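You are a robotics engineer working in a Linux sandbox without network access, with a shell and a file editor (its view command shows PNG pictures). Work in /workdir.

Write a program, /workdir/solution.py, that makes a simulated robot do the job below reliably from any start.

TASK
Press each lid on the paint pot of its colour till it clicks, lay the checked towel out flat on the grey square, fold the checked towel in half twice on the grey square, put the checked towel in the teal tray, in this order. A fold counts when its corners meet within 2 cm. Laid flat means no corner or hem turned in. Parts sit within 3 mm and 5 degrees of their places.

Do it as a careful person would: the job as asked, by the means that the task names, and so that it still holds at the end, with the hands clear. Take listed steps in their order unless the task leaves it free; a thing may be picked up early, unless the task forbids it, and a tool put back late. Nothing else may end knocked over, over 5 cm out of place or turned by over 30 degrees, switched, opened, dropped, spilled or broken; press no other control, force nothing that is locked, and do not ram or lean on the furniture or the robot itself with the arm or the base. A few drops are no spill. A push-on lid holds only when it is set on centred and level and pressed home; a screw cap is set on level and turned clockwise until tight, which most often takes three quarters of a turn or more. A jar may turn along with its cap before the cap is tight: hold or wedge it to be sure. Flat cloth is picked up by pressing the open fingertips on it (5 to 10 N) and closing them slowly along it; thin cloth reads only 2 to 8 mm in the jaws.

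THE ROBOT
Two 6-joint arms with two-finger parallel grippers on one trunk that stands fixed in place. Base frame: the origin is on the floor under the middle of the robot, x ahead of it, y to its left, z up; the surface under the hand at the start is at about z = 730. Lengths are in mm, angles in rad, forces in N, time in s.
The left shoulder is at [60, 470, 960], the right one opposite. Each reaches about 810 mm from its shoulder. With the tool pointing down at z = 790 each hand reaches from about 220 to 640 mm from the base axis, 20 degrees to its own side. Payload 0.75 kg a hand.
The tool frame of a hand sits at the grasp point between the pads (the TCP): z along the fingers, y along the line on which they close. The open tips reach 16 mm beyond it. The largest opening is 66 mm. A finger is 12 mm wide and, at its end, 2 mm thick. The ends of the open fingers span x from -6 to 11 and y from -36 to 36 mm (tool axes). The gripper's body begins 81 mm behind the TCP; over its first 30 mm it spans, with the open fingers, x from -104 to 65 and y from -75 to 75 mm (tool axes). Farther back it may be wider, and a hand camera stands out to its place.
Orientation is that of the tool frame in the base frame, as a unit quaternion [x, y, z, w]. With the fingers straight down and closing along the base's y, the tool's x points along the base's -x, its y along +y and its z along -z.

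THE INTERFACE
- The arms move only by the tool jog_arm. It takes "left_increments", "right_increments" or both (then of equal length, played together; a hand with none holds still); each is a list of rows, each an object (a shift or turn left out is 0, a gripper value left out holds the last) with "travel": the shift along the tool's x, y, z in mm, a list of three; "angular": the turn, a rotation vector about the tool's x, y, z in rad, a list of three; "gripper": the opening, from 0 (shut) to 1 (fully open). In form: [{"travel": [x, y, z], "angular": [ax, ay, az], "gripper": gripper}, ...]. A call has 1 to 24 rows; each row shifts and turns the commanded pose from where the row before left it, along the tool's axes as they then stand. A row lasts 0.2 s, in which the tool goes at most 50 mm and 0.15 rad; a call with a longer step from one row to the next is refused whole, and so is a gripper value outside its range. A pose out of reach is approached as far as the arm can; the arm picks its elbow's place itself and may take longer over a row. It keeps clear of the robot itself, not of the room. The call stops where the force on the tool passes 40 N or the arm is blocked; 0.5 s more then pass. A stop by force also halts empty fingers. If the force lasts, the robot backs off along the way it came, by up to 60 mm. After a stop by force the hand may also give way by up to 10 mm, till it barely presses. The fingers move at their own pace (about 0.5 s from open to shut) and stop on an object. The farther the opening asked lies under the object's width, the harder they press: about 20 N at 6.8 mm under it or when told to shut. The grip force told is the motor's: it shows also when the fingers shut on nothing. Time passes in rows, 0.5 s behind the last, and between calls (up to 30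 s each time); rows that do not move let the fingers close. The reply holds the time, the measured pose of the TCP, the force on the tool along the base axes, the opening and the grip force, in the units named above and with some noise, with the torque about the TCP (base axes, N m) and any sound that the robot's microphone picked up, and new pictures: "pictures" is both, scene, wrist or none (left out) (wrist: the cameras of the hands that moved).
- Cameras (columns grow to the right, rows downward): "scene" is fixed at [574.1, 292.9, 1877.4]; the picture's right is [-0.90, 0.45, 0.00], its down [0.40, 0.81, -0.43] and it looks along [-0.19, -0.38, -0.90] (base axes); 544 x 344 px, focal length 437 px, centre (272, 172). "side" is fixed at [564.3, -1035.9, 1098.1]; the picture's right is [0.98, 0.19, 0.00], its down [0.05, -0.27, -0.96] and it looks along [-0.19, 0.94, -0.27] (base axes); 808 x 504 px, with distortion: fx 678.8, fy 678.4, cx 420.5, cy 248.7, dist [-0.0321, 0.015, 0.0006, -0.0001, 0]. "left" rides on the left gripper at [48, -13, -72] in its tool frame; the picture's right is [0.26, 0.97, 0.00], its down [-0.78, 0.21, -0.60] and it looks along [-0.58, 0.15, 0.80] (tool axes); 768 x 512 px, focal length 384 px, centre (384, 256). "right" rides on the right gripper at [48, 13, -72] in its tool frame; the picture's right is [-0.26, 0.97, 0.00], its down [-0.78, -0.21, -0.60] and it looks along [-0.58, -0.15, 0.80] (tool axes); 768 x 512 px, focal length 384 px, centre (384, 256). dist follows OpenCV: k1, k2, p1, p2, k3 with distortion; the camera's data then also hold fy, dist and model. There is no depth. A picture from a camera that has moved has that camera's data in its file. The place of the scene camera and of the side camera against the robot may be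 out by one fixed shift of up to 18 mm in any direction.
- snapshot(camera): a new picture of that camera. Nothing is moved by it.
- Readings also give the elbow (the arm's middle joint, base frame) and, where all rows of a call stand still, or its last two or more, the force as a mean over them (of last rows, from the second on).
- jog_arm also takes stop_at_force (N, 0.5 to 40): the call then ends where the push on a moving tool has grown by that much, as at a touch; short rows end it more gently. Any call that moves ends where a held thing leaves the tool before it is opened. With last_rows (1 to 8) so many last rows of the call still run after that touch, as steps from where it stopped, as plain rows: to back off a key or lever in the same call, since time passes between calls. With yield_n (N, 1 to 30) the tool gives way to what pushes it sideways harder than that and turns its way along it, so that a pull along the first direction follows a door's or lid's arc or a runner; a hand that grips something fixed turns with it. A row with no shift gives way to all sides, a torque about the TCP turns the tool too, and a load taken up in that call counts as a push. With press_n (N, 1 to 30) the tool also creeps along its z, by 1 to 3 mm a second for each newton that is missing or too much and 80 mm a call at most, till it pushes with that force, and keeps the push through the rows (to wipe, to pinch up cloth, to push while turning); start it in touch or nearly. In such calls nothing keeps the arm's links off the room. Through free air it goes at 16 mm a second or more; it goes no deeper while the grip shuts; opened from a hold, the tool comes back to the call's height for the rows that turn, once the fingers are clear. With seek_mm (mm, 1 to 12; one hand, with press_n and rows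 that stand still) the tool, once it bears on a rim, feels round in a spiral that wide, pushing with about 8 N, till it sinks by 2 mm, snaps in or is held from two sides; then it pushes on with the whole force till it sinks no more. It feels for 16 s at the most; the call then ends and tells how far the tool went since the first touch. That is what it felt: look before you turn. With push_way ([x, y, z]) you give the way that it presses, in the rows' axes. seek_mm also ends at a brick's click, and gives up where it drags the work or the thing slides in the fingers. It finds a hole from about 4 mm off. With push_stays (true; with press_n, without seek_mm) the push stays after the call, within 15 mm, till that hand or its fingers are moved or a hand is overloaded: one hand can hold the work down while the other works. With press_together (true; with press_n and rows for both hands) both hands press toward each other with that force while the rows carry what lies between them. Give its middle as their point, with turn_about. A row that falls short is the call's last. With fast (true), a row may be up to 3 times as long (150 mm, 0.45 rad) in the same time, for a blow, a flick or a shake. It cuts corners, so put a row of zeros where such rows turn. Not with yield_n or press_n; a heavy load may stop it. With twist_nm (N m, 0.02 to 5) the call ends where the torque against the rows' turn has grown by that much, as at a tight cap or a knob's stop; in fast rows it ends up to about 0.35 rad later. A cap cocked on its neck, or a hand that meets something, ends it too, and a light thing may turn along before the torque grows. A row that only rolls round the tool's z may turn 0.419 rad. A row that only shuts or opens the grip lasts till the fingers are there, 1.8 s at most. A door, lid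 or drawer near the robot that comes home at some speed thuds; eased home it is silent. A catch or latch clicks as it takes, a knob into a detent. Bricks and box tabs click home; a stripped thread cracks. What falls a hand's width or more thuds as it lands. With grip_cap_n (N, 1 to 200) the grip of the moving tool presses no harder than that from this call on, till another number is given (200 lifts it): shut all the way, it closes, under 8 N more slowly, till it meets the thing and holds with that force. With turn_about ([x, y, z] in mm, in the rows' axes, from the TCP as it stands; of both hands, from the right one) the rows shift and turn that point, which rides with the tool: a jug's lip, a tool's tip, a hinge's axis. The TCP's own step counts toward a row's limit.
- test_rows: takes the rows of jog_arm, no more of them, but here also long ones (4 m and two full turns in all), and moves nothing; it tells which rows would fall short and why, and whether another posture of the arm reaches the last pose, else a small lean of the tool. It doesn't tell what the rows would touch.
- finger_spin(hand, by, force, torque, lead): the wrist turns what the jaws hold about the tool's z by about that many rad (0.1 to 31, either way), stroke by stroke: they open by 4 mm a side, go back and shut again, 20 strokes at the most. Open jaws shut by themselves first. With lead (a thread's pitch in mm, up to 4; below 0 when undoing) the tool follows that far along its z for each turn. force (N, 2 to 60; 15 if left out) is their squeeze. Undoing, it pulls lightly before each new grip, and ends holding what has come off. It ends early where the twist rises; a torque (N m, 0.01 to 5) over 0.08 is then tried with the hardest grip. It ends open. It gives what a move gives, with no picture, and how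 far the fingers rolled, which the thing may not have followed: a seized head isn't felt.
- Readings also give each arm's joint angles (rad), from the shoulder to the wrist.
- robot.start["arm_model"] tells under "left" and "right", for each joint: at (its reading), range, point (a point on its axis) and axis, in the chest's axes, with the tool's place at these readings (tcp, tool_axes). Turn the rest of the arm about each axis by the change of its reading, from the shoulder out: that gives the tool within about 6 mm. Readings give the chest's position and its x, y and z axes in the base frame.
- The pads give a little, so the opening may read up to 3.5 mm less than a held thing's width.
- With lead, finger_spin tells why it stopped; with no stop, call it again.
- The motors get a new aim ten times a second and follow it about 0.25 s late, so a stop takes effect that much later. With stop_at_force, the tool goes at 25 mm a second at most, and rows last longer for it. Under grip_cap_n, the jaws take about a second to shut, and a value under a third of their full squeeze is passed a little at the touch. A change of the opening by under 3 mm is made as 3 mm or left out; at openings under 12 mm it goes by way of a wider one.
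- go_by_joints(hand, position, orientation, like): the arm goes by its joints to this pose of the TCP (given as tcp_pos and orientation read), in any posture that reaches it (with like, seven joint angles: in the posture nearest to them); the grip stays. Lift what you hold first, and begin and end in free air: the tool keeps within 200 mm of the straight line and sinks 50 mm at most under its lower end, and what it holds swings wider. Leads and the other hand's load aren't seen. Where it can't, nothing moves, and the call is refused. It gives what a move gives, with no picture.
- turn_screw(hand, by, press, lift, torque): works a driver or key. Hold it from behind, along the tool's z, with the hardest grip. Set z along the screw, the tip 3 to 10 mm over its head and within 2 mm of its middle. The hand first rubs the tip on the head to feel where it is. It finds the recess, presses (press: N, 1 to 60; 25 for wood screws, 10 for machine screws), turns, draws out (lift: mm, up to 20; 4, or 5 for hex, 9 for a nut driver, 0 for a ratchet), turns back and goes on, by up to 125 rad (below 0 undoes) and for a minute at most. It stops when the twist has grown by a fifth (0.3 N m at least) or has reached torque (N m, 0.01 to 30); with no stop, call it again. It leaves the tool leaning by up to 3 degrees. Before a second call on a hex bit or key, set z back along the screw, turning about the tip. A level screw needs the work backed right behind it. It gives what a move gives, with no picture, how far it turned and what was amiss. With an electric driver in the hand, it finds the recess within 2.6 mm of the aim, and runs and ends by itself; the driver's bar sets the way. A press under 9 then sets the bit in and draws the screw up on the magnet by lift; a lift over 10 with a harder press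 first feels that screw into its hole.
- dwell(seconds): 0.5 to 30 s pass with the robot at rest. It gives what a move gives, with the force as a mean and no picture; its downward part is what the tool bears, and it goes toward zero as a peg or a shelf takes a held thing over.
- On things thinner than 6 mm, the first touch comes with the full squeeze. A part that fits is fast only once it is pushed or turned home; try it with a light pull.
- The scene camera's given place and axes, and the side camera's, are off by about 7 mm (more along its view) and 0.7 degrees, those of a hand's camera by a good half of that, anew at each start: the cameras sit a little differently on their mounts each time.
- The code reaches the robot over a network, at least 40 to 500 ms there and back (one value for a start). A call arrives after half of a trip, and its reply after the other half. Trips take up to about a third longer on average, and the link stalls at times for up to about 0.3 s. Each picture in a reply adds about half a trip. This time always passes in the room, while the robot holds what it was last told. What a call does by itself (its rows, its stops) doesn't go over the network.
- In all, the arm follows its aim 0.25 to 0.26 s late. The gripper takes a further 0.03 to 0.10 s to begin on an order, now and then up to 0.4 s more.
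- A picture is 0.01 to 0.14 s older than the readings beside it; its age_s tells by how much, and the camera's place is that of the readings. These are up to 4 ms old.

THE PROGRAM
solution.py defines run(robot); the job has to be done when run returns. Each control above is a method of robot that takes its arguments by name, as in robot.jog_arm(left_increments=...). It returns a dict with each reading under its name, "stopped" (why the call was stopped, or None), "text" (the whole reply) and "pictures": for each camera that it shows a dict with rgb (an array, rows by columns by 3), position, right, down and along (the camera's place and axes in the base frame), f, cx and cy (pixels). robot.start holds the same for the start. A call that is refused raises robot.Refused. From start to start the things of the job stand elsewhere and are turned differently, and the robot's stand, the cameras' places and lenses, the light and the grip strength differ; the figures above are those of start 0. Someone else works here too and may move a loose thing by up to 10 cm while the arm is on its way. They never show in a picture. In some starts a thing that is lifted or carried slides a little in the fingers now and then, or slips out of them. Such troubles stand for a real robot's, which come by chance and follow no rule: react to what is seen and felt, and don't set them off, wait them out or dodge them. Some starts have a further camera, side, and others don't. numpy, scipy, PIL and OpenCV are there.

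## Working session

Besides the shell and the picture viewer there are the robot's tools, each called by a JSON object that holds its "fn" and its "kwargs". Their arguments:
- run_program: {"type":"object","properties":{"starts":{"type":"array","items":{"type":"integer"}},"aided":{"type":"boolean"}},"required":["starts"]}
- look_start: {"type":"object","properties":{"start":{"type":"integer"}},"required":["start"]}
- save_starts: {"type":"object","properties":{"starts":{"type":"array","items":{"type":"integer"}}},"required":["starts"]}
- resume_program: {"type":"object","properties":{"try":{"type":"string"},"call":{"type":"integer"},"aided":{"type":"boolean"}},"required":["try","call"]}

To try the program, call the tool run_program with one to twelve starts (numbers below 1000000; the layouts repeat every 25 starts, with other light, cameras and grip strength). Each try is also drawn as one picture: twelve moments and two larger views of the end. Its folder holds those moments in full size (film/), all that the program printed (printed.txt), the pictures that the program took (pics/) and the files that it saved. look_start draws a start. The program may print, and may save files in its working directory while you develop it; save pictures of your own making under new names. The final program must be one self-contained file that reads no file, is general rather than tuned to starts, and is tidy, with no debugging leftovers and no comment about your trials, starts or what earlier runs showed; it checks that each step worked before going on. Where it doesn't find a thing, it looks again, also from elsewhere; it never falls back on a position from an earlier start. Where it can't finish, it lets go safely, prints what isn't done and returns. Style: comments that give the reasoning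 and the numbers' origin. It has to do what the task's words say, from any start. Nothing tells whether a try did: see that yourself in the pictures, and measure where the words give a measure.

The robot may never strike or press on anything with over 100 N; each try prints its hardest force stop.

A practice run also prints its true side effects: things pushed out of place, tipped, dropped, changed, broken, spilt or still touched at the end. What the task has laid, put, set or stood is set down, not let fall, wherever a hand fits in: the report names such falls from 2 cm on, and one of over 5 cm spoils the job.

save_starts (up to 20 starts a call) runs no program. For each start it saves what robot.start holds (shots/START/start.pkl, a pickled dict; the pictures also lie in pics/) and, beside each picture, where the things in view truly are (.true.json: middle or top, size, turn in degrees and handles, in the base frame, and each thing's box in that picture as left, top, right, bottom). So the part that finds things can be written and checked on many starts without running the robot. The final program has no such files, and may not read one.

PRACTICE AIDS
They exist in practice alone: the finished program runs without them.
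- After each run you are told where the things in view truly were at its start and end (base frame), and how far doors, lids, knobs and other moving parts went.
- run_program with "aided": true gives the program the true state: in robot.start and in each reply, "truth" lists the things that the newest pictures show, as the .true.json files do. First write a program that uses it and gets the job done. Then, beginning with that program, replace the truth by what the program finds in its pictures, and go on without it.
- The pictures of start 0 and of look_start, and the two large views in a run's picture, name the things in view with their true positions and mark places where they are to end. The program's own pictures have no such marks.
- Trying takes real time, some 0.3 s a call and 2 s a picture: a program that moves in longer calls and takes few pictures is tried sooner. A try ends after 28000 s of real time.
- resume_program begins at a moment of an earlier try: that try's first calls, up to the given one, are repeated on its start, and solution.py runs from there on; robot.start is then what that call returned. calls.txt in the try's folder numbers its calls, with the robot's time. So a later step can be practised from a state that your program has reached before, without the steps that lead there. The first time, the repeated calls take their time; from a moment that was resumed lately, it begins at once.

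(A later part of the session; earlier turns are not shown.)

```bash
cd /workdir && cat src/h_job.py src/i_main.py dev/tw2.py dev/both.py
```

```text
# ---------------------------------------------------------------- spreading, folding and putting away

ROUNDS = 30
RUN = 285.0  # how far the hands must go to lay the towel's width without slack
LANE = 95.0  # x, from the square's corner, of the line that the towel is drawn out along
# Where a hand looks for the towel: x and y from the square's corner, and yaw; the right hand looks right of y = -100.
SEARCHES = [(90, -60, -60), (150, 250, 0), (250, -200, 0), (100, -380, 0), (330, 350, 0)]
# The towel's outline after no, one and two folds, and in the tray: its sides, by how much these may be
# shorter and longer, and how far it may stray from its corners and from straight sides. A neat towel
# measures within 7 mm on all of these; a corner or hem that is turned in or sticks out makes 15 or more.
Shape = namedtuple("Shape", "size shorter longer dent wave")
FLAT, HALF = Shape(TOWEL, 13, 10, 13, 10), Shape(TOWEL / (2, 1), 12, 10, 14, 10)
NEARLY_FLAT = Shape(TOWEL, 50, 14, 18, 20)
QUARTER, STORED = Shape(TOWEL / 2, 9, 13, 16, 12), Shape(TOWEL / 2, 16, 18, 20, 16)


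class Towel(Hands):
    """The towel's part of the job.

    Cloth is always laid by letting it hang and then dragging it while the hands sink. As its lowest
    edge touches down they sink by only 2 in 5, since a steeper descent tucks that edge under.
    """

    def __init__(self, rig):
        super().__init__(rig)
        self.moved = False  # off the lids
        self.last_grip, self.laid_near, self.lays, self.drags = None, None, 0, 0  # of the spreading so far
        self.steps_done = 0  # of laying flat, folding, folding again and putting away

    def run(self):
        """Look, and do the step that the towel's shape calls for; after one that went wrong, spread it afresh."""
        self.find_tray()
        outline, tried = self.find(), 0
        for _ in range(ROUNDS):
            where = 150, 230
            if tried == 3 and self.has_shape(outline, STORED) and self.tray.outside(outline.edge).max() < 0:
                self.steps_done = 4
                return
            if tried >= 2 and self.lies_as(outline, QUARTER):
                self.steps_done = tried = 3
                self.put_away(outline)
                where = self.tray.middle - self.rig.corner
            elif tried >= 1 and self.lies_as(outline, HALF):
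                self.steps_done = tried = 2
                self.fold_across(outline)
                where = 130, 130
            elif self.lies_as(outline, FLAT):
                self.steps_done = tried = 1
                self.laid_near, self.lays, self.drags = None, 0, 0
                self.fold_lengthwise(outline)
            else:
                self.steps_done = tried = 0
                self.spread(outline)
            self.let_go()
            truth_towel(self.rig, 'step%d' % tried)
            outline = self.find(where)
        raise Unfinished("the towel does not come out neatly")

    def find(self, where=None):
        """The towel's whole outline with the hands clear of it, looking first where it is expected."""
        for x, y, yaw in ([] if where is None else [(*where, 0)]) + SEARCHES:
            stored = self.tray.outside(self.spot(x, y)) < -50
            arm, other = (self.right, self.left) if y < -100 or stored else (self.left, self.right)
            self.park(other)
            outline = self.outline(arm, self.spot(x, y), yaw)
            if outline.found:
                return outline
        raise Unfinished("the towel is not to be seen")

    def find_tray(self):
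        self.park(self.right)
        if self.rig.scene_corner is not None:
            self.tray = find_tray(self.rig.overview(), self.rig.corner) or self.tray
        for x, y in ((330, -170), (250, -50), (330, -300)):
            if self.tray is None:
                self.tray = find_tray(self.view_of(self.right, self.spot(x, y), 450, 0), self.rig.corner)
        if self.tray is None:
            raise Unfinished("the tray is not to be seen")
        say('TRAY', self.tray[0] - self.rig.corner, bearing(self.tray[1]))

    def has_shape(self, outline, shape):
        corners, dent, wave = outline.quadrangle()
        off = np.linalg.norm(np.roll(corners, -1, 0) - corners, axis=1) - np.tile(sorted(shape.size)[::-1], 2)
        place = outline.edge - self.rig.corner
        square = outline.squareness(unit(corners[1] - corners[0]))
        if abs(off).max() < 60: say('SHAPE', shape.size, 'off', off, 'dent %.1f wave %.1f area %.2f sq %.2f' % (dent, wave, outline.area / shape.size.prod(), square), place.min(0), place.max(0))
        return -shape.shorter < off.min() and off.max() < shape.longer and dent < shape.dent and wave < shape.wave

    def lies_as(self, outline, shape):
        """Whether the towel has this shape and lies on the square."""
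        place = outline.edge - self.rig.corner
        return self.has_shape(outline, shape) and place.min() > -2 and np.all(place < SQUARE + 2)

    def margin(self):
        """y for the towel's right hem: on the square, and clear of the tray, which may jut onto it."""
        return next((y for y in range(22, 150, 4)
                     if self.tray.outside(self.rig.corner + np.linspace((0, y), (320, y), 30)).min() > 15), 150)

    @staticmethod
    def reaches(arm, point):
        return arm.distance(point) < REACH + 12

    def bring_near(self, outline, point):
        """Drag the towel by the least that brings point within the right hand's reach, but not onto the tray or off the counter."""
        shifts = np.mgrid[-120:41:5, -180:1:5].reshape(2, -1).T
        edges = outline.edge[::10] + shifts[:, None]
        faults = (3 * (self.right.distance(point + shifts) - REACH + 10), 10 - self.tray.outside(edges).min(1),
                  self.rig.corner[0] - 30 - edges[..., 0].min(1))
        self.drag(outline, shifts[(np.linalg.norm(shifts, axis=1) + 3 * np.maximum(faults, 0).sum(0)).argmin()].astype(float))

    def lay_away(self, most):
        """For a lay away from the robot: the x at which the right hand begins and ends, and its y, of at most most."""
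        start = max(200 - self.rig.corner[0], -35)  # the cloth must hang clear of the bench
        places = np.mgrid[100:start + RUN + 11:5, -60:most + 1:5].reshape(2, -1).T
        spots = self.rig.corner + places
        # The hand leans there, so that the roots of its fingers have to clear the tray's rim too.
        good = (self.right.distance(spots) < REACH) & (self.tray.outside(spots) > 42) & (self.tray.outside(spots - (20, 30)) > 35)
        return start, *places[(places[:, 0] - abs(places[:, 1] - 55) / 4 + 999 * good).argmax()]

    # ---- spreading

    def take_to_square(self):
        """Take the towel off a lid, if that has not been done yet; tells whether it was taken now."""
        if self.moved:
            return False
        self.find_tray()
        for _ in range(4):
            self.moved = self.moved or self.draw_out(self.find())
            self.let_go()
        self.park(self.left)
        return True

    def spread(self, outline):
        """One move towards a flat towel: smooth it if it is nearly so, lay it by a long hem if one shows, else bare its corners."""
        if self.has_shape(outline, NEARLY_FLAT) and self.drags < 2 + 2 * self.has_shape(outline, FLAT):
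            self.drags += 1
            low = outline.edge.min(0) - self.rig.corner
            say('DRAG', low)
            self.drag(outline, vec(60 if low[0] < 35 and not self.has_shape(outline, FLAT) else 18, self.margin() + 3) - low)
            return
        # The hem that was held last may be caught in a fold, and a fold along the stripes looks like a hem.
        hems = [(score + 0.2 * min(map(outline.cornerness, ends)), ends) for score, *ends in outline.hems()
                if score > 0.4 and abs(unit(ends[0].point - ends[1].point)[1]) > 0.3
                and self.is_near(*ends) != self.laid_near and outline.area > (0.62 if self.lays else 0.44) * TOWEL.prod()]
        say('HEMS', round(outline.area / TOWEL.prod(), 2), [round(float(h[0]), 2) for h in outline.hems()], [round(float(h[0]), 2) for h in hems])
        if hems and self.lays < 6:
            ends = max(hems, key=lambda hem: hem[0])[1]
            right, left = sorted(ends, key=lambda tip: tip.point[1])
            if self.reaches(self.right, right.grip):
                self.last_grip, self.drags, self.lays = None, 0, self.lays + 1
                self.lay_by_hem(right, left, self.is_near(*ends))
            else:
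                say('NEAR')
                self.lays += 0.5 * bool(self.lays)
                self.bring_near(outline, right.grip)
            return
        sure = self.last_grip is not None or max(map(outline.cornerness, outline.tips()), default=0) > 0.6
        self.drags, self.lays, self.laid_near = 0, 0, None
        drawn = self.draw_out(outline)
        truth_towel(self.rig, 'drawn')
        if drawn and sure and self.show_ears():
            self.last_grip = None

    @staticmethod
    def is_near(first, second):
        """Whether a hem is on the robot's side of the cloth."""
        return first.point[1] > second.point[1]

    def draw_out(self, outline):
        """The left hand hangs the towel from a tip and lays it along the lane; it then still holds that tip.

        The corner that is farthest from the grip hangs lowest, and so trails and comes to lie free.
        """
        def merit(tip):
            far = 0.0 if last_grip is None else norm(tip.point - last_grip) / 400
            return (outline.cornerness(tip) + far - self.left.lean_for(at(tip.point, TABLE)) / 60
                    - (self.tray.outside(tip.point) < 30))

        last_grip, self.last_grip = self.last_grip, None
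        tips = sorted(outline.tips(), key=merit)
        near = [tip for tip in tips if self.reaches(self.left, tip.grip)]
        if not near:
            self.park(self.left)
            tips = [tip for tip in tips if self.reaches(self.right, tip.grip)]
            if tips and self.take(self.right, tips[-1]) and self.lift(150):
                self.carry({self.right: -90}, [(LANE, -100, 250), (*self.in_reach(LANE, 100, (0, -1)), 30)])
            return False
        self.park(self.right)
        if not (self.take(self.left, near[-1]) and self.lift(160)):
            return False
        first = -150 - self.rig.corner[1]  # as far to the right as the arm reaches up there
        last = min(505, self.in_reach(LANE, 300, (0, -1))[1] + 335)
        way = {self.left: -90}
        # Hung from a corner the towel is up to 430 long, from elsewhere down to 300.
        if (self.carry(way, [(LANE, first + 100, 455), (LANE, first, 435)], step=35)
                and self.carry(way, [(LANE, first + 400, 285), (LANE, last - 15, 110), (LANE, last, 25)])):
            self.last_grip = self.left.tip[:2]
        return self.last_grip is not None

    def show_ears(self):
        """The right hand takes the trailing corner too, and the towel is laid folded along the line between the two.

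        If that is a diagonal, the other two corners then stick out towards the robot.
        """
        held = self.left.tip[:2]
        outline = self.outline(self.right, self.spot(LANE, held[1] - self.rig.corner[1] - 370), 70, 380, 1)
        tips = [tip for tip in outline.tips() if self.reaches(self.right, tip.grip) and norm(tip.point - held) > 250]
        if not tips or not self.take(self.right, max(tips, key=lambda tip: norm(tip.point - held) + 50 * outline.cornerness(tip))):
            return False
        ways, (start, end, y) = {self.right: 90, self.left: -90}, self.lay_away(45)
        if not self.carry(ways, [(LANE, y + 30, 265)], self.gap() - 15):
            return False
        gap = self.stretch() - 10
        # The two flaps hang up to 230 low.
        if self.carry(ways, [(start, y, 245), (start + 100, y, 180), (end, y, 9)], gap, 20):
            self.smooth_down({self.left: vec(0, 15), self.right: vec(0, -15)})
        return True

    def lay_by_hem(self, right, left, near):
        """Hang the towel from both ends of a long hem and lay it out, with the same face up as the hem has now.

        The pleats run along the hem; slanting ones would leave ridges across the towel. Beyond them a strip
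        hangs down, which the drag would tuck under: so the hands stay above it, and come down backwards.
        """
        way, ways = bearing(left.point - right.point), {self.right: 90, self.left: -90}
        self.park(self.right)
        if not (self.take(self.left, left, way + 180) and self.take(self.right, right, way)):
            return
        self.laid_near = near
        if near:
            end, outward = max(30, 278 - self.rig.corner[0]), -1
            start, y = self.in_reach(end + RUN, self.margin() + 40, (0, -1), HIGH_REACH)
        else:
            start, end, y = self.lay_away(130)
            end, outward = end - 10, 1
        if not (self.lift(120) and self.carry(ways, [(140, y + 15, 300)], min(self.gap() - 10, 290))):
            return
        gap = self.stretch()
        truth_towel(self.rig, 'hem')
        say('LAY', near, start, end, y)
        # The other hem hangs 220 low under the hands, and a little lower between them.
        if (self.carry(ways, [(start, y, 245), (start + 75 * outward, y, 205), (end, y, 34)], gap, 20)
                and self.carry(ways, [(end - 16 * outward, y, 7)], gap, 10)):
            truth_towel(self.rig, 'laid')
            self.smooth_down({self.left: vec(JAWS / 2 * outward, 4), self.right: vec(JAWS / 2 * outward, -4)})

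    # ---- folding

    @staticmethod
    def ends(outline):
        """The right and the left short side of the towel's outline, each as its near and its far corner."""
        corners = outline.quadrangle()[0]
        sides = sorted((corners[[1, 2]], corners[[3, 0]]), key=lambda side: side[:, 1].sum())
        return [side[side[:, 0].argsort()] for side in sides]

    def pinch_along(self, arm, point, way):
        """Raise a pleat at point, along way as nearly as the arm's reach allows."""
        axes = self.rig.best_axes(arm, at(point, TABLE), [(abs(lean) + 2 * abs(twist), tool(way + twist, lean))
                                                          for lean in range(-48, 49, 3) for twist in range(-24, 25, 8)])
        return any(self.pinch(arm, point, axes, way, opening) for opening in (JAWS, 58, 64))

    def fold_lengthwise(self, outline):
        """Lift the towel by its long middle line, so that both halves hang alike, and lay it down doubled."""
        right, left = (side.mean(0) for side in self.ends(outline))
        if not self.reaches(self.right, right + 35 * unit(left - right)):
            self.bring_near(outline, right + 35 * unit(left - right))
            right, left = (side.mean(0) for side in self.ends(self.find((130, 210))))
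        way, ways = unit(left - right), {self.right: 90, self.left: -90}
        self.park(self.right)
        if not (self.pinch_along(self.left, left - 35 * way, bearing(-way))
                and self.pinch_along(self.right, right + 35 * way, bearing(way)) and self.lift(140)):
            return
        y, gap = self.margin() + 35, self.gap()
        start = self.in_reach(310, y, (-1, 0), HIGH_REACH)[0]
        end = max(55, 268 - self.rig.corner[0])  # any nearer, and the hands would meet the robot's bench
        # Less the pleat in the jaws, each half hangs 115 low.
        if self.carry(ways, [(start, y, 132), (start + 0.52 * (end - start), y, 80), (end, y, 9)], gap, 15):
            self.rig.grip(self.twist, 14)  # the pleat would stay standing: push it over
            self.rig.move({arm: (arm.tip + (-22, 0, 2), arm.pose()[1]) for arm in self.twist}, step=12)
            self.withdraw()

    def fold_across(self, outline):
        """Take the left end of the doubled towel over to its right end; held off its middle, it would roll up."""
        right, left = (side.mean(0) for side in self.ends(outline))
        way = unit(right - left)
        self.park(self.right)
        if not self.pinch_edge(self.left, left - (5, 0), way, 44, 5):  # the soft arm creeps outward as it presses
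            return
        start = self.left.tip[:2] - self.rig.corner
        end = start + (norm(right - left) - 2 * 46) * way  # as far inside the one end as the pinch was inside the other
        arc = [(*(start + share * (end - start)), height) for share, height in ((0.15, 80), (0.5, 140), (0.8, 90), (1, 22))]
        if self.carry({self.left: bearing(way)}, arc, step=18):
            self.let_go(30)
            truth_towel(self.rig, 'hooked')
            self.unhook(self.left, self.rig.corner + end - 32 * way, way, OPEN)

    # ---- putting away

    def slide(self, middle, point):
        """Slide the folded towel until the right hand reaches point; gives the shift. Pressed layers slide as one."""
        way, place = vec(-0.3, -0.95), point - self.rig.corner
        shift = self.in_reach(*place, way, 622) - place
        if norm(shift) == 0:
            return shift
        self.touch(self.left, middle, self.rig.level(self.left, at(middle + shift, TABLE), -45)[1], OPEN, 6, 4)
        start = self.left.tip
        self.rig.press(self.left, self.stroke(self.left, shift + 8 * way, [None] * int(2 + norm(shift) / 10)) + [{}], 6)
        shift = (self.left.tip - start)[:2]
        self.withdraw(self.left)
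        return shift

    def put_away(self, outline):
        """Draw the folded towel into the tray by the corner where its own four meet, so that these cannot part."""
        right, left = self.ends(outline)
        way = unit(left.mean(0) - right.mean(0))
        edge = right[1] + 28 * unit(right[0] - right[1])
        edge = edge + self.slide(np.mean([right, left], (0, 1)), edge + 48 * way)
        self.park(self.left)
        self.find_tray()
        if not any(self.pinch_edge(self.right, edge, way, depth, 7) for depth in (48, 54)):
            return
        truth_towel(self.rig, 'pinched3')
        middle, along = self.tray.middle - self.rig.corner, self.tray.way
        # In the end the pinch lies 40 mm beyond the towel's middle and 50 to its right; the towel trails
        # aslant behind it. At 130 mm up, the side that droops from the pinch clears the rim.
        start, end = self.right.tip[:2] - self.rig.corner, middle - 40 * across(along) - 48 * along
        back = 0.5 * across(along) + 0.87 * along
        if (self.carry({self.right: bearing(way)}, [(*start, 60), (*(0.85 * start + 0.15 * end), 125)], step=18)
                and self.carry({self.right: bearing(along)},
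                               [(*(end + 150 * back), 130), (*(end + 50 * back), 70), (*end, 22)], step=15)):
            self.let_go(44)
            truth_towel(self.rig, 'released')
            self.unhook(self.right, self.rig.corner + end + 12 * along, -along, 56, TRAY_FLOOR)


# ---------------------------------------------------------------- the job

TOWEL_STEPS = ["lay the towel flat", "fold it in half", "fold it again", "put it in the tray"]


def run(robot):
    rig = Rig(robot)
    towel, lids = Towel(rig), None
    try:
        calibrate(rig)
        save_state(rig)
        lids = Lids(rig, towel)
        lids.run()
        say('LIDS DONE')
        towel.run()
        print("Done: the lids are on, and the towel lies folded in the tray.")
    except (Unfinished, robot.Refused) as reason:
        say('UNFINISHED', reason)
        steps = ["press on the %s lid" % colour for colour in PAINTS if lids is None or colour not in lids.closed]
        print("Stopped, since %s. Not done: %s." % (reason, "; ".join(steps + TOWEL_STEPS[towel.steps_done:])))
    if lids is not None:
        towel.let_go()
        lids.let_go()
        for arm in (rig.left, rig.right):
            towel.park(arm)
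CAP=700
_tr=trace
def trace(rig,rows,reply,options):
    _tr(rig,rows,reply,options); rig.t=reply['time_s']
_sp=Towel.spread
def sp(self,o):
    if self.rig.t>CAP: raise Unfinished('time cap')
    _sp(self,o)
Towel.spread=sp
def run(robot):
    rig=Rig(robot); towel=Towel(rig)
    try:
        calibrate(rig); save_state(rig); towel.run(); print('DONE', rig.t); say('ALLDONE',rig.t)
    except (Unfinished, robot.Refused) as reason:
        say('UNFINISHED', reason); print(reason)
    truth_towel(rig,'step3')
_lr=Lids.run
def lr(self):
    try: _lr(self)
    except Unfinished as e: say('LIDS FAILED',e); print('LIDS FAILED',e)
Lids.run=lr
```

```bash
cd /workdir && cat src/f_clothsee.py src/f_clothsee2.py src/f_tray.py dev/devlog.py lib.py
```

```text
# ---------------------------------------------------------------- seeing the towel

TOWEL = vec(275.0, 395.0)
CLOTH_Z = TABLE + 2  # the top of one layer
CELL = 1.5  # of the towel's map


def stripes_in(rgb, white):
    """The towel's red checks: more red than green, but as much blue as green, unlike wood or paint."""
    red, green, blue = np.moveaxis(np.log((rgb + 2) / white), -1, 0)
    return (red - green > 0.1) & (abs(green - blue) < 0.3 * (red - green) + 0.06) & (red > -1.5)


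def disc(radius):
    size = 2 * int(round(radius / CELL)) + 1
    return cv2.getStructuringElement(cv2.MORPH_ELLIPSE, (size, size))


def morph(mask, operation, radius):
    return cv2.morphologyEx(mask.astype(np.uint8), operation, disc(radius)) > 0


Tip = namedtuple("Tip", "point inward angle")  # a convex corner of the outline


class Outline:
    """The towel's outline on the counter: what is cloth in all the views that show it."""

    def __init__(self, views, corner, tray):
        self.low, high = corner + (-70, -470), corner + SQUARE + (15, 15)
        self.cells = View.cells(self.low, high, CELL, CLOTH_Z)
        place = self.cells[..., :2] - corner
        self.dark = np.all((place > 5) & (place < SQUARE - 5), 2) | (tray.outside(self.cells) < -10)  # the ground
        self.seen, self.stripes, bare = (np.zeros(self.dark.shape, bool) for _ in range(3))
        self.redness = np.zeros(self.dark.shape)
        for view in views:
            view.classes = view.classes or self.classify(view)
            cloth, stripes, seen, redness = view.classes
            self.redness = np.where(self.seen, self.redness, redness)
            self.seen |= seen
            self.stripes |= stripes
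            bare |= seen & ~cloth
        labels, count = ndimage.label(morph(self.seen & ~bare, cv2.MORPH_OPEN, 3))
        red = np.bincount(labels[self.stripes], minlength=count + 2)[1:]
        self.found = red.max() * CELL ** 2 > 300
        self.mask = ndimage.binary_fill_holes(labels == 1 + red.argmax()) & self.found
        self.area = self.mask.sum() * CELL ** 2
        self.points = self.cells[self.mask][:, :2]
        self.edge = self.trace_edge() if self.found else np.zeros((0, 2))

    def classify(self, view):
        """Which cells a view shows as cloth, as stripe, and at all.

        The towel's white is warmer than the square's grey by 0.2 in log(red / blue), in shadow too,
        and than the tray by more. From the white counter it hardly differs: there the stripes must tell.
        """
        rgb = view.sample(cv2.GaussianBlur(view.rgb.astype(np.float32), (0, 0), 0.7), self.cells) + 2
        rays = self.cells - view.position
        seen = (view.sample(view.free, self.cells) > 0.99) & (-rays[..., 2] > 0.5 * np.linalg.norm(rays, axis=2))
        stripes = morph(stripes_in(rgb, view.white) & seen, cv2.MORPH_OPEN, 1.5)
        checks = morph(stripes, cv2.MORPH_CLOSE, 24)
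        between = checks & ~morph(stripes, cv2.MORPH_DILATE, 3) & seen
        if between.sum() < 30:
            return stripes, stripes, seen, 0.0
        warmth, level = np.log(rgb[..., 0] / rgb[..., 2]), rgb[..., 0]
        warm = (warmth > np.median(warmth[between]) - 0.1) & (level > 0.3 * np.median(level[between]))
        near = morph(checks, cv2.MORPH_DILATE, 45)
        redness = np.log(rgb[..., 0] / rgb[..., 1])
        redness = (redness - np.median(redness[between])) * (stripes_in(rgb, view.white) | self.dark)
        return np.where(self.dark, warm & near, morph(checks, cv2.MORPH_DILATE, 5)) & seen, stripes, seen, redness

    def trace_edge(self):
        """The outline as points 1 mm apart, anticlockwise."""
        contours, _ = cv2.findContours(self.mask.astype(np.uint8), cv2.RETR_EXTERNAL, cv2.CHAIN_APPROX_NONE)
        edge = self.low + CELL * max(contours, key=len)[:, 0, ::-1]
        edge = ndimage.gaussian_filter1d(edge, 1.5, axis=0, mode="wrap")
        length = np.r_[0, np.cumsum(np.linalg.norm(np.diff(edge, axis=0), axis=1))]
        edge = np.column_stack([np.interp(np.arange(0, length[-1]), length, edge[:, k]) for k in (0, 1)])
        return edge if cv2.contourArea(edge.astype(np.float32), True) > 0 else edge[::-1]

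    def value(self, image, points):
        index = np.round((np.asarray(points)[..., :2] - self.low) / CELL).astype(int)
        index = np.clip(index, 0, np.array(image.shape) - 1)
        return image[index[..., 0], index[..., 1]]

    def covers(self, points):
        return self.value(self.mask, points)

    @cached_property
    def checks(self):
        return Checks(self)

    def beyond(self, ignore):
        """A point just past the longest stretch where the towel runs out of the views, or None.

        Stretches near the points to ignore are left out.
        """
        unseen = morph(~self.seen, cv2.MORPH_OPEN, 3)
        border = self.mask & morph(unseen, cv2.MORPH_DILATE, 7)
        for point in ignore:
            border &= np.linalg.norm(self.cells[..., :2] - point[:2], axis=2) > 150
        labels, count = ndimage.label(border)
        if not count:
            return None
        longest = labels == 1 + np.bincount(labels.ravel())[1:].argmax()
        return self.cells[morph(longest, cv2.MORPH_DILATE, 90) & unseen][:, :2].mean(0)

    def tips(self, span=35):
        """The outline's convex corners, where they are in full view."""
        if len(self.edge) < 4 * span:
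            return []
        back, ahead = (np.roll(self.edge, k, 0) - self.edge for k in (span, -span))
        first = np.degrees(np.arctan2(ahead[:, 1], ahead[:, 0]))
        angle = (np.degrees(np.arctan2(back[:, 1], back[:, 0])) - first) % 360
        sharpest = (angle == ndimage.minimum_filter1d(angle, span, mode="wrap")) & (angle < 140)
        clear = morph(self.seen, cv2.MORPH_ERODE, 6)
        return [Tip(self.edge[k], heading(first[k] + angle[k] / 2), angle[k])
                for k in np.flatnonzero(sharpest) if self.value(clear, self.edge[k])]

    def quadrangle(self):
        """Four lines fitted to the outline: their corners, and how far the outline strays from corners and lines.

        The corners run anticlockwise and begin with a long side.
        """
        corners = cv2.boxPoints(cv2.minAreaRect(self.edge.astype(np.float32))).astype(float)
        if cv2.contourArea(corners.astype(np.float32), True) < 0:
            corners = corners[::-1]
        if norm(corners[1] - corners[0]) < norm(corners[2] - corners[1]):
            corners = np.roll(corners, 1, 0)
        sides = np.roll(corners, -1, 0) - corners
        nearest = np.argmin([(self.edge - c) @ across(unit(side)) for c, side in zip(corners, sides)], 0)
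        normals, offsets, wave = [], [], 0.0
        for k, (corner, side) in enumerate(zip(corners, sides)):
            share = (self.edge - corner) @ side / (side @ side)
            points = self.edge[(nearest == k) & (abs(share - 0.5) < 0.5 - 25 / norm(side))]
            if len(points) < 10:
                return corners, np.inf, np.inf
            line = cv2.fitLine(points.astype(np.float32), cv2.DIST_L1, 0, 0.01, 0.01).ravel()
            normals.append(across(line[:2]))
            offsets.append(normals[-1] @ line[2:])
            wave = max(wave, abs(points @ normals[-1] - offsets[-1]).max())
        corners = np.array([np.linalg.lstsq([normals[k - 1], normals[k]], [offsets[k - 1], offsets[k]])[0] for k in range(4)])
        return corners, max(np.linalg.norm(self.edge - corner, axis=1).min() for corner in corners), wave
# ---------------------------------------------------------------- reading the towel's checks

PITCH = 39.5
# How far the stripes run on past their last crossing, at the one end or the other. At the short hems this
# differs from the long ones: so the stripes tell a corner from a fold, and a corner's two hems apart.
AT_SHORT_HEM, AT_LONG_HEM = vec(7.2, 34), vec(14.7, 24.5)


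class Corner(namedtuple("Corner", "point along side hem error")):
    """A true corner of the towel, with the directions of its long and its short hem.

    hem holds a point for each stripe as far as the long hem lies open; error is by how much the margins are off.
    """

    @property
    def inward(self):
        return unit(self.along + self.side)


class Checks:
    """The crossings of the stripes in a map of the towel, and what they tell of its top layer."""

    def __init__(self, outline):
        self.outline = outline
        # log(red / green) is 0 for the white, 0.16 for a stripe and 0.9 for a crossing, in sun and shadow alike.
        redness = ndimage.gaussian_filter(outline.redness * morph(outline.mask, cv2.MORPH_DILATE, 4), 0.7)
        self.stripes = redness > 0.08
        labels, count = ndimage.label(redness > 0.45)
        large = 1 + np.flatnonzero(np.bincount(labels.ravel(), minlength=count + 1)[1:] * CELL ** 2 > 20)
        self.points = outline.low + CELL * np.reshape(ndimage.center_of_mass(redness, labels, large), (-1, 2))
        self.links = [[other for other in self.points if self.linked(point, other)] for point in self.points]

    def linked(self, first, second):
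        """Whether a stripe, straight or a little bowed, joins two crossings."""
        step, share = second - first, np.linspace(0.15, 0.85, 15)[:, None]
        return 22 < norm(step) < 48 and any(
            self.outline.value(self.stripes, first + share * (step + bow * (1 - share) * across(step))).all()
            for bow in (0, -0.3, 0.3))

    def nearest(self, point):
        return np.linalg.norm(self.points - point, axis=1).argmin()

    def row(self, point, way):
        """The crossings from point on along one stripe."""
        row = [point]
        while len(row) < 10:
            ahead = [other for other in self.links[self.nearest(row[-1])] if unit(other - row[-1]) @ way > 0.93]
            if not ahead:
                break
            way = unit(ahead[0] - row[-1])
            row.append(ahead[0])
        return np.array(row)

    def margin(self, point, way):
        """How far the stripe runs on from a crossing; very far if its end is hidden."""
        path = point + np.outer(np.arange(0, 46, 0.5), way)
        band = self.outline.value(self.stripes, path[:, None] + np.outer((-2, 0, 2), across(way))).any(1)
        end = np.r_[band, False].argmin() / 2
        return end if self.outline.value(self.outline.seen, point + (end + 4) * way) else 99.0

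    def hem(self, point, along, side):
        """The ends of the stripes along a long hem, as far as these go on ending alike."""
        row = self.row(point, along)
        ways = [-side] + [across(unit(step)) * np.sign(along @ across(side)) for step in np.diff(row, axis=0)]
        margins = np.array([self.margin(*pair) for pair in zip(row, ways)])
        count = 1 + np.flatnonzero(abs(margins - margins[0]) < 7).max()
        return (row + margins[0] * np.array(ways))[:count]

    @cached_property
    def corners(self):
        """The true corners that lie open on the counter, the surest first."""
        found = []
        for point, links in zip(self.points, self.links):
            for first, second in permutations(links, 2):
                along, side = unit(first - point), unit(second - point)
                if abs(along @ side) > 0.35:
                    continue
                short, long = (vec(self.margin(point, -way), self.margin(other, -way))
                               for way, other in ((along, second), (side, first)))
                error = sum(abs(margins[:, None] - true).mean(0).min()
                            for margins, true in ((short, AT_SHORT_HEM), (long, AT_LONG_HEM)))
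                tip = point - short.mean() * along - long.mean() * side
                outside = [tip + length * a - 12 * b for a, b in permutations((along, side)) for length in (0, 15, 30)]
                if error < 7 and not self.outline.covers(outside).any():
                    found.append(Corner(tip, along, side, self.hem(point, along, side), error))
        found.sort(key=lambda corner: corner.error - 9 * (len(corner.hem) > 7))  # a short hem has only 7 stripes
        return [corner for k, corner in enumerate(found)
                if all(norm(corner.point - other.point) > 25 for other in found[:k])]

    def whole_hems(self):
        """The long hems that lie open from corner to corner, each as its right and its left end."""
        hems = []
        for corner in self.corners:
            if len(corner.hem) >= 9:
                way = unit(corner.hem[-1] - corner.hem[-3])
                end = corner.hem[-1] + way * (TOWEL[1] - norm(corner.hem[0] - corner.point) - PITCH * (len(corner.hem) - 1))
                ends = [other for other in self.corners + [tip for tip in self.outline.tips() if tip.angle > 55]
                        if norm(other.point - end) < 22]
                if ends and all(norm(corner.point - other.point) > 25 for hem in hems for other in hem):
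                    hems.append(sorted((corner, ends[0]), key=lambda tip: tip.point[1]))
        return hems

    def halfway(self, guess, way):
        """guess, moved along way to where there is as much cloth on the one side as on the other."""
        point = self.points[self.nearest(guess)]
        rows = [self.row(point, side * way) for side in (1, -1)]
        ahead, behind = (PITCH * len(row) + AT_LONG_HEM[abs(AT_LONG_HEM - self.margin(row[-1], side * way)).argmin()]
                         for row, side in zip(rows, (1, -1)))
        whole = abs(ahead + behind - 8 * PITCH - AT_LONG_HEM.sum()) < 1
        return guess + whole * ((point - guess) @ way + (ahead - behind) / 2) * way
# ---------------------------------------------------------------- seeing the tray

TRAY, TRAY_RIM, TRAY_FLOOR = vec(215.0, 280.0), 25.0, 4.0  # its size, and heights over the counter


class Tray(namedtuple("Tray", "middle way")):
    """The tray's middle, and the direction of its length towards the left."""

    def outside(self, points):
        """How far points lie outside the rim; negative inside it."""
        return np.max(abs((points[..., :2] - self.middle) @ np.array([across(self.way), self.way]).T) - TRAY / 2, -1)


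def find_tray(view, corner):
    """The tray, or None; corner is the square's as this view has it.

    The rim's rectangle is placed to take in most teal and least else, so part of the tray may be hidden.
    """
    cell, low = 3.0, corner + (-60, -560)
    rgb, seen = view.from_above(low, corner + (SILL - 20, SQUARE[1]), cell, TABLE + TRAY_RIM - 5)  # the sill hides more
    hue, chroma = hue_chroma(rgb, view.white)
    teal = (abs(wrap(hue - 190)) < 16) & (chroma > 0.3 * (rgb / view.white).max(2)) & seen
    votes = (teal - 0.5 * (seen & ~teal)).astype(np.float32)
    offsets = cell * (np.indices((121, 121)).transpose(1, 2, 0) - 60)
    best = 0.25 * TRAY.prod() / cell ** 2, None
    for angle in range(0, 180, 2):
        way = heading(angle)
        inside = (abs(offsets @ way) < TRAY[1] / 2) & (abs(offsets @ across(way)) < TRAY[0] / 2)
        score = cv2.filter2D(votes, -1, inside.astype(np.float32), borderType=cv2.BORDER_CONSTANT)
        if score.max() > best[0]:
            best = score.max(), Tray(low + cell * vec(*np.unravel_index(score.argmax(), score.shape)), way)
    return best[1]

import pickle, time, sys
np.set_printoptions(precision=1,suppress=True,linewidth=220)
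_f=open('log.txt','w'); LOG=[]; _N=[0]; _T=[time.time()]
def say(*a): print(*a,file=_f,flush=True)
def trace(rig,rows,reply,options):
    _N[0]+=1; fr=sys._getframe(2); names=[]
    while fr and len(names)<3:
        if fr.f_code.co_name not in('jog','move','<module>'): names.append(fr.f_code.co_name)
        if fr.f_code.co_name=='run': break
        fr=fr.f_back
    for arm in rows:
        tip,R=arm.pose()
        say('#%d'%_N[0],'/'.join(names[::-1]),arm.name[0],'t=%.0f/%.0f'%(reply['time_s'],time.time()-_T[0]),tip,'roll %.1f lean %.0f'%(np.degrees(np.arcsin(R[2,1])),np.degrees(np.arccos(min(1,-R[2,2])))),'F',arm.force.round().astype(int),'w',arm.width,arm.squeeze,('STOP '+reply['stopped'].split(':',1)[-1][:44] if reply['stopped'] else ''),*[l[:170] for l in reply['text'].split('\n') if ('sound' in l or 'short' in l or 'click' in l or 'heard' in l)])
    if reply.get('truth'): rig.truth={t['name']:t for t in reply['truth']} if not hasattr(rig,'truth') else {**rig.truth,**{t['name']:t for t in reply['truth']}}
_view=Arm.view; _V=[0]
def view(self,picture,other):
    v=_view(self,picture,other); _V[0]+=1
    with open('v%03d_%s.pkl'%(_N[0],self.name),'wb') as f:
        pickle.dump(dict(jpg=None,position=v.position,axes=v.axes,tip=v.tip,hand_axes=v.hand_axes,width=self.width,reading=v.reading,read_position=picture['position'],free=np.packbits(v.free),corner=_RIG[0].corner,truth=getattr(_RIG[0],'truth',None),png=cv2.imencode('.png',v.rgb[...,::-1])[1]),f)
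    return v
Arm.view=view
_RIG=[None]; _init=Rig.__init__; _ov=Rig.overview
def init(self,robot):
    _init(self,robot); _RIG[0]=self
    if robot.start.get('truth'): self.truth={t['name']:t for t in robot.start['truth']}
Rig.__init__=init
def truth_towel(rig,note=''):
    if not hasattr(rig,'truth'): return
    r=rig.robot.snapshot(camera='scene'); _N[0]+=1
    rig.truth={**getattr(rig,'truth',{}),**{t['name']:t for t in r['truth']}}; t=rig.truth['checked towel']
    C=np.array(t['own_corners'])+at(rig.corner+SQUARE/2-rig.truth['grey square']['top'][:2],0); say('#%d'%_N[0],'TOWEL',note,(C-at(rig.corner,730)).astype(int).tolist(),t['lies_open'],t['top_z'],'edges',np.linalg.norm(C-np.roll(C,-1,0),axis=1))
    if note[:4]=='step' and note!='step0': say('PAIRS',note,[int(norm(C[a]-C[b])) for a,b in((0,1),(3,2),(0,3),(1,2),(0,2),(1,3))])
    return C
def save_state(rig):
    say('STATE',_N[0],repr(dict(corner=rig.corner.round(2).tolist(),scene=rig.scene_corner.tolist(),left=rig.left.error.round(5).tolist(),right=rig.right.error.round(5).tolist())))
def load_state(rig,s):
    rig.corner=np.array(s['corner']);rig.scene_corner=np.array(s.get('scene',s['corner']));rig.left.error=np.array(s['left']);rig.right.error=np.array(s['right'])
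def show_outline(o,views,crop=True,name=''):
    img=np.zeros(o.mask.shape+(3,),np.float32); best=np.zeros(o.mask.shape)
    for v in views:
        seen=v.sample(v.free,o.cells)>0.99; q=seen/np.linalg.norm(o.cells-v.position,axis=2)
        m=q>best; img[m]=v.sample(v.rgb,o.cells)[m]; best=np.maximum(best,q)
    img=cv2.resize(img[...,::-1].astype(np.uint8),None,fx=2,fy=2)
    px=lambda p:tuple(((np.asarray(p)[:2]-o.low)/CELL*2+0.5)[::-1].astype(int).tolist())
    for p in o.edge[::3]: cv2.circle(img,px(p),0,(0,255,0),-1)
    for t in o.tips(): cv2.line(img,px(t.point),px(t.point+30*t.inward),(255,0,0),2); cv2.putText(img,'%d'%(100*o.cornerness(t)),px(t.point-18*t.inward),0,0.6,(0,0,255),2)
    for sc,a,b in o.hems():
        if sc>0.25: cv2.line(img,px(a.point),px(b.point),(0,200,255),1); cv2.putText(img,'%d'%(100*sc),px((a.point+b.point)/2+20*across(unit(b.point-a.point))),0,0.7,(200,0,0),2)
    if crop and o.found:
        a=px(o.points.min(0)-30);b=px(o.points.max(0)+30); img=img[max(0,a[1]):b[1],max(0,a[0]):b[0]]
    img=img.copy(); cv2.putText(img,name,(3,18),0,0.7,(0,255,255),2)
    return img
def debug(o,views):
    cv2.imwrite('o%03d.png'%_N[0],show_outline(o,views))
    say('OUTLINE',_N[0],int(o.area),[((t[0]-_RIG[0].corner).astype(int).tolist(),int(100*o.cornerness(t))) for t in o.tips()])
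import glob,pickle,os,numpy as np,cv2
for _p in sorted(glob.glob('/workdir/src/*.py')): exec(compile(open(_p).read(),_p,'exec'))
np.set_printoptions(precision=1,suppress=True,linewidth=220)
say=print
def trace(*a): pass
from mont import mont
from truth import truth
def start(s): return pickle.load(open(f'/workdir/shots/{s}/start.pkl','rb'))
def loadview(f):
    d=pickle.load(open(f,'rb'));rgb=cv2.imdecode(d['png'],1)[...,::-1].copy()
    v=View(dict(rgb=rgb,f=383.7,cx=384,cy=256,position=d['position'],right=d['axes'][:,0],down=d['axes'][:,1],along=d['axes'][:,2]))
    v.free=np.unpackbits(d['free']).reshape(rgb.shape[:2])>0
    for k in('tip','hand_axes','width','reading','corner','truth'): setattr(v,k,d[k])
    return v
exec(open('/workdir/dev/show.py').read())

def outlines(run,key=None,nth=0):
    """(name, Outline) for each outline of a run, or the nth after each log line with key."""
    import re
    for d in sorted(glob.glob(f'/workdir/runs/{run}*')):
        if not os.path.exists(d+'/log.txt'): continue
        vs={int(re.search(r'v(\d+)_',f).group(1)):f for f in glob.glob(d+'/v*.pkl')}; looks=[]; want=-1 if key else 0
        for l in open(d+'/log.txt'):
            if key and re.search(key,l): want=nth
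            if l.startswith('STATE'): corner=np.array(eval(l.split(' ',2)[2])['corner'])
            if l.startswith('TRAY'): n=[float(x) for x in re.findall(r'-?\d+\.?\d*',l)]; tray=Tray(corner+n[:2],heading(n[2]))
            if '/look ' in l:
                n=int(l.split()[0][1:]); looks=looks+[n] if 'view_of' in l else []
            if l.startswith('OUTLINE'):
                if want==0:
                    views=[loadview(vs[n]) for n in looks if n in vs]
                    if views: o=Outline(views,views[0].corner,tray); o.corner=views[0].corner; yield d[14:]+':'+l.split()[1],o
                if key: want-=1
                looks=[]
def sheet(ims,cols,f='/workdir/tmp/m.png',scale=1):
    ims=[cv2.resize(i,None,fx=scale,fy=scale,interpolation=cv2.INTER_AREA) for i in ims]; rows=[]
    for k in range(0,len(ims),cols):
        h=max(i.shape[0] for i in ims[k:k+cols]); rows.append(np.hstack([np.pad(i,((0,h-i.shape[0]),(0,4),(0,0))) for i in ims[k:k+cols]]))
    w=max(r.shape[1] for r in rows); cv2.imwrite(f,np.vstack([np.pad(r,((0,2),(0,w-r.shape[1]),(0,0))) for r in rows]))

def at_hems(run,pick=None):
    """(name, Outline, line) for the outline before each HEMS line."""
    import re
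    for d in sorted(glob.glob(f'/workdir/runs/{run}*')):
        vs={int(re.search(r'v(\d+)_',f).group(1)):f for f in glob.glob(d+'/v*.pkl')}; looks=[]
        for l in open(d+'/log.txt'):
            if l.startswith('STATE'): corner=np.array(eval(l.split(' ',2)[2])['corner'])
            if l.startswith('TRAY'): n=[float(x) for x in re.findall(r'-?\d+\.?\d*',l)]; tray=Tray(corner+n[:2],heading(n[2]))
            if '/look ' in l:
                n=int(l.split()[0][1:]); looks=looks+[n] if 'view_of' in l else []
            if l.startswith('OUTLINE'): last,looks=looks,[]; name=d[14:].replace('_start','s')+':'+l.split()[1]
            if l.startswith('HEMS') and (pick is None or pick(name,l)):
                views=[loadview(vs[n]) for n in last if n in vs]; o=Outline(views,corner,tray); o.corner=corner; o.tray=tray; yield name,o,l

def load_outline(e):
    vs=[loadview(f) for f in e['files']]; o=Outline(vs,e['corner'],Tray(*e['tray'])); o.views=vs; o.corner=e['corner']; o.C=e['C']; return o
def cached(f):
    for n,d in pickle.load(open(f,'rb')).items():
        o=Outline.__new__(Outline); o.__dict__=d; yield n,o
def draw_checks(o,name='',truth=True):
    ch=Checks(o); img=cv2.resize(o.img[...,::-1],None,fx=2,fy=2); px=lambda p:tuple(((np.asarray(p)[:2]-o.low)/CELL*2+0.5)[::-1].astype(int).tolist())
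    for p,ls in zip(ch.points,ch.links):
        for q in ls: cv2.line(img,px(p),px(q),(120,60,0),1)
    for c in ch.corners:
        cv2.polylines(img,[np.array([px(p) for p in [c.point,*c.hem]])],False,(0,200,0),4); cv2.circle(img,px(c.point),8,(255,0,0),-1); cv2.putText(img,'%.0f'%c.error,px(c.point+35*c.inward),0,1.1,(255,0,0),3)
    for a,b in ch.whole_hems(): cv2.line(img,px(a.point+20*a.inward),px(b.point+20*b.inward),(255,0,255),3)
    if truth and o.C is not None:
        for k,c in enumerate(o.C): cv2.putText(img,str(k),(px(c)[0]-8,px(c)[1]+8),0,0.9,(0,255,255),2)
    cv2.putText(img,name,(3,22),0,0.9,(0,255,255),2); return img
```

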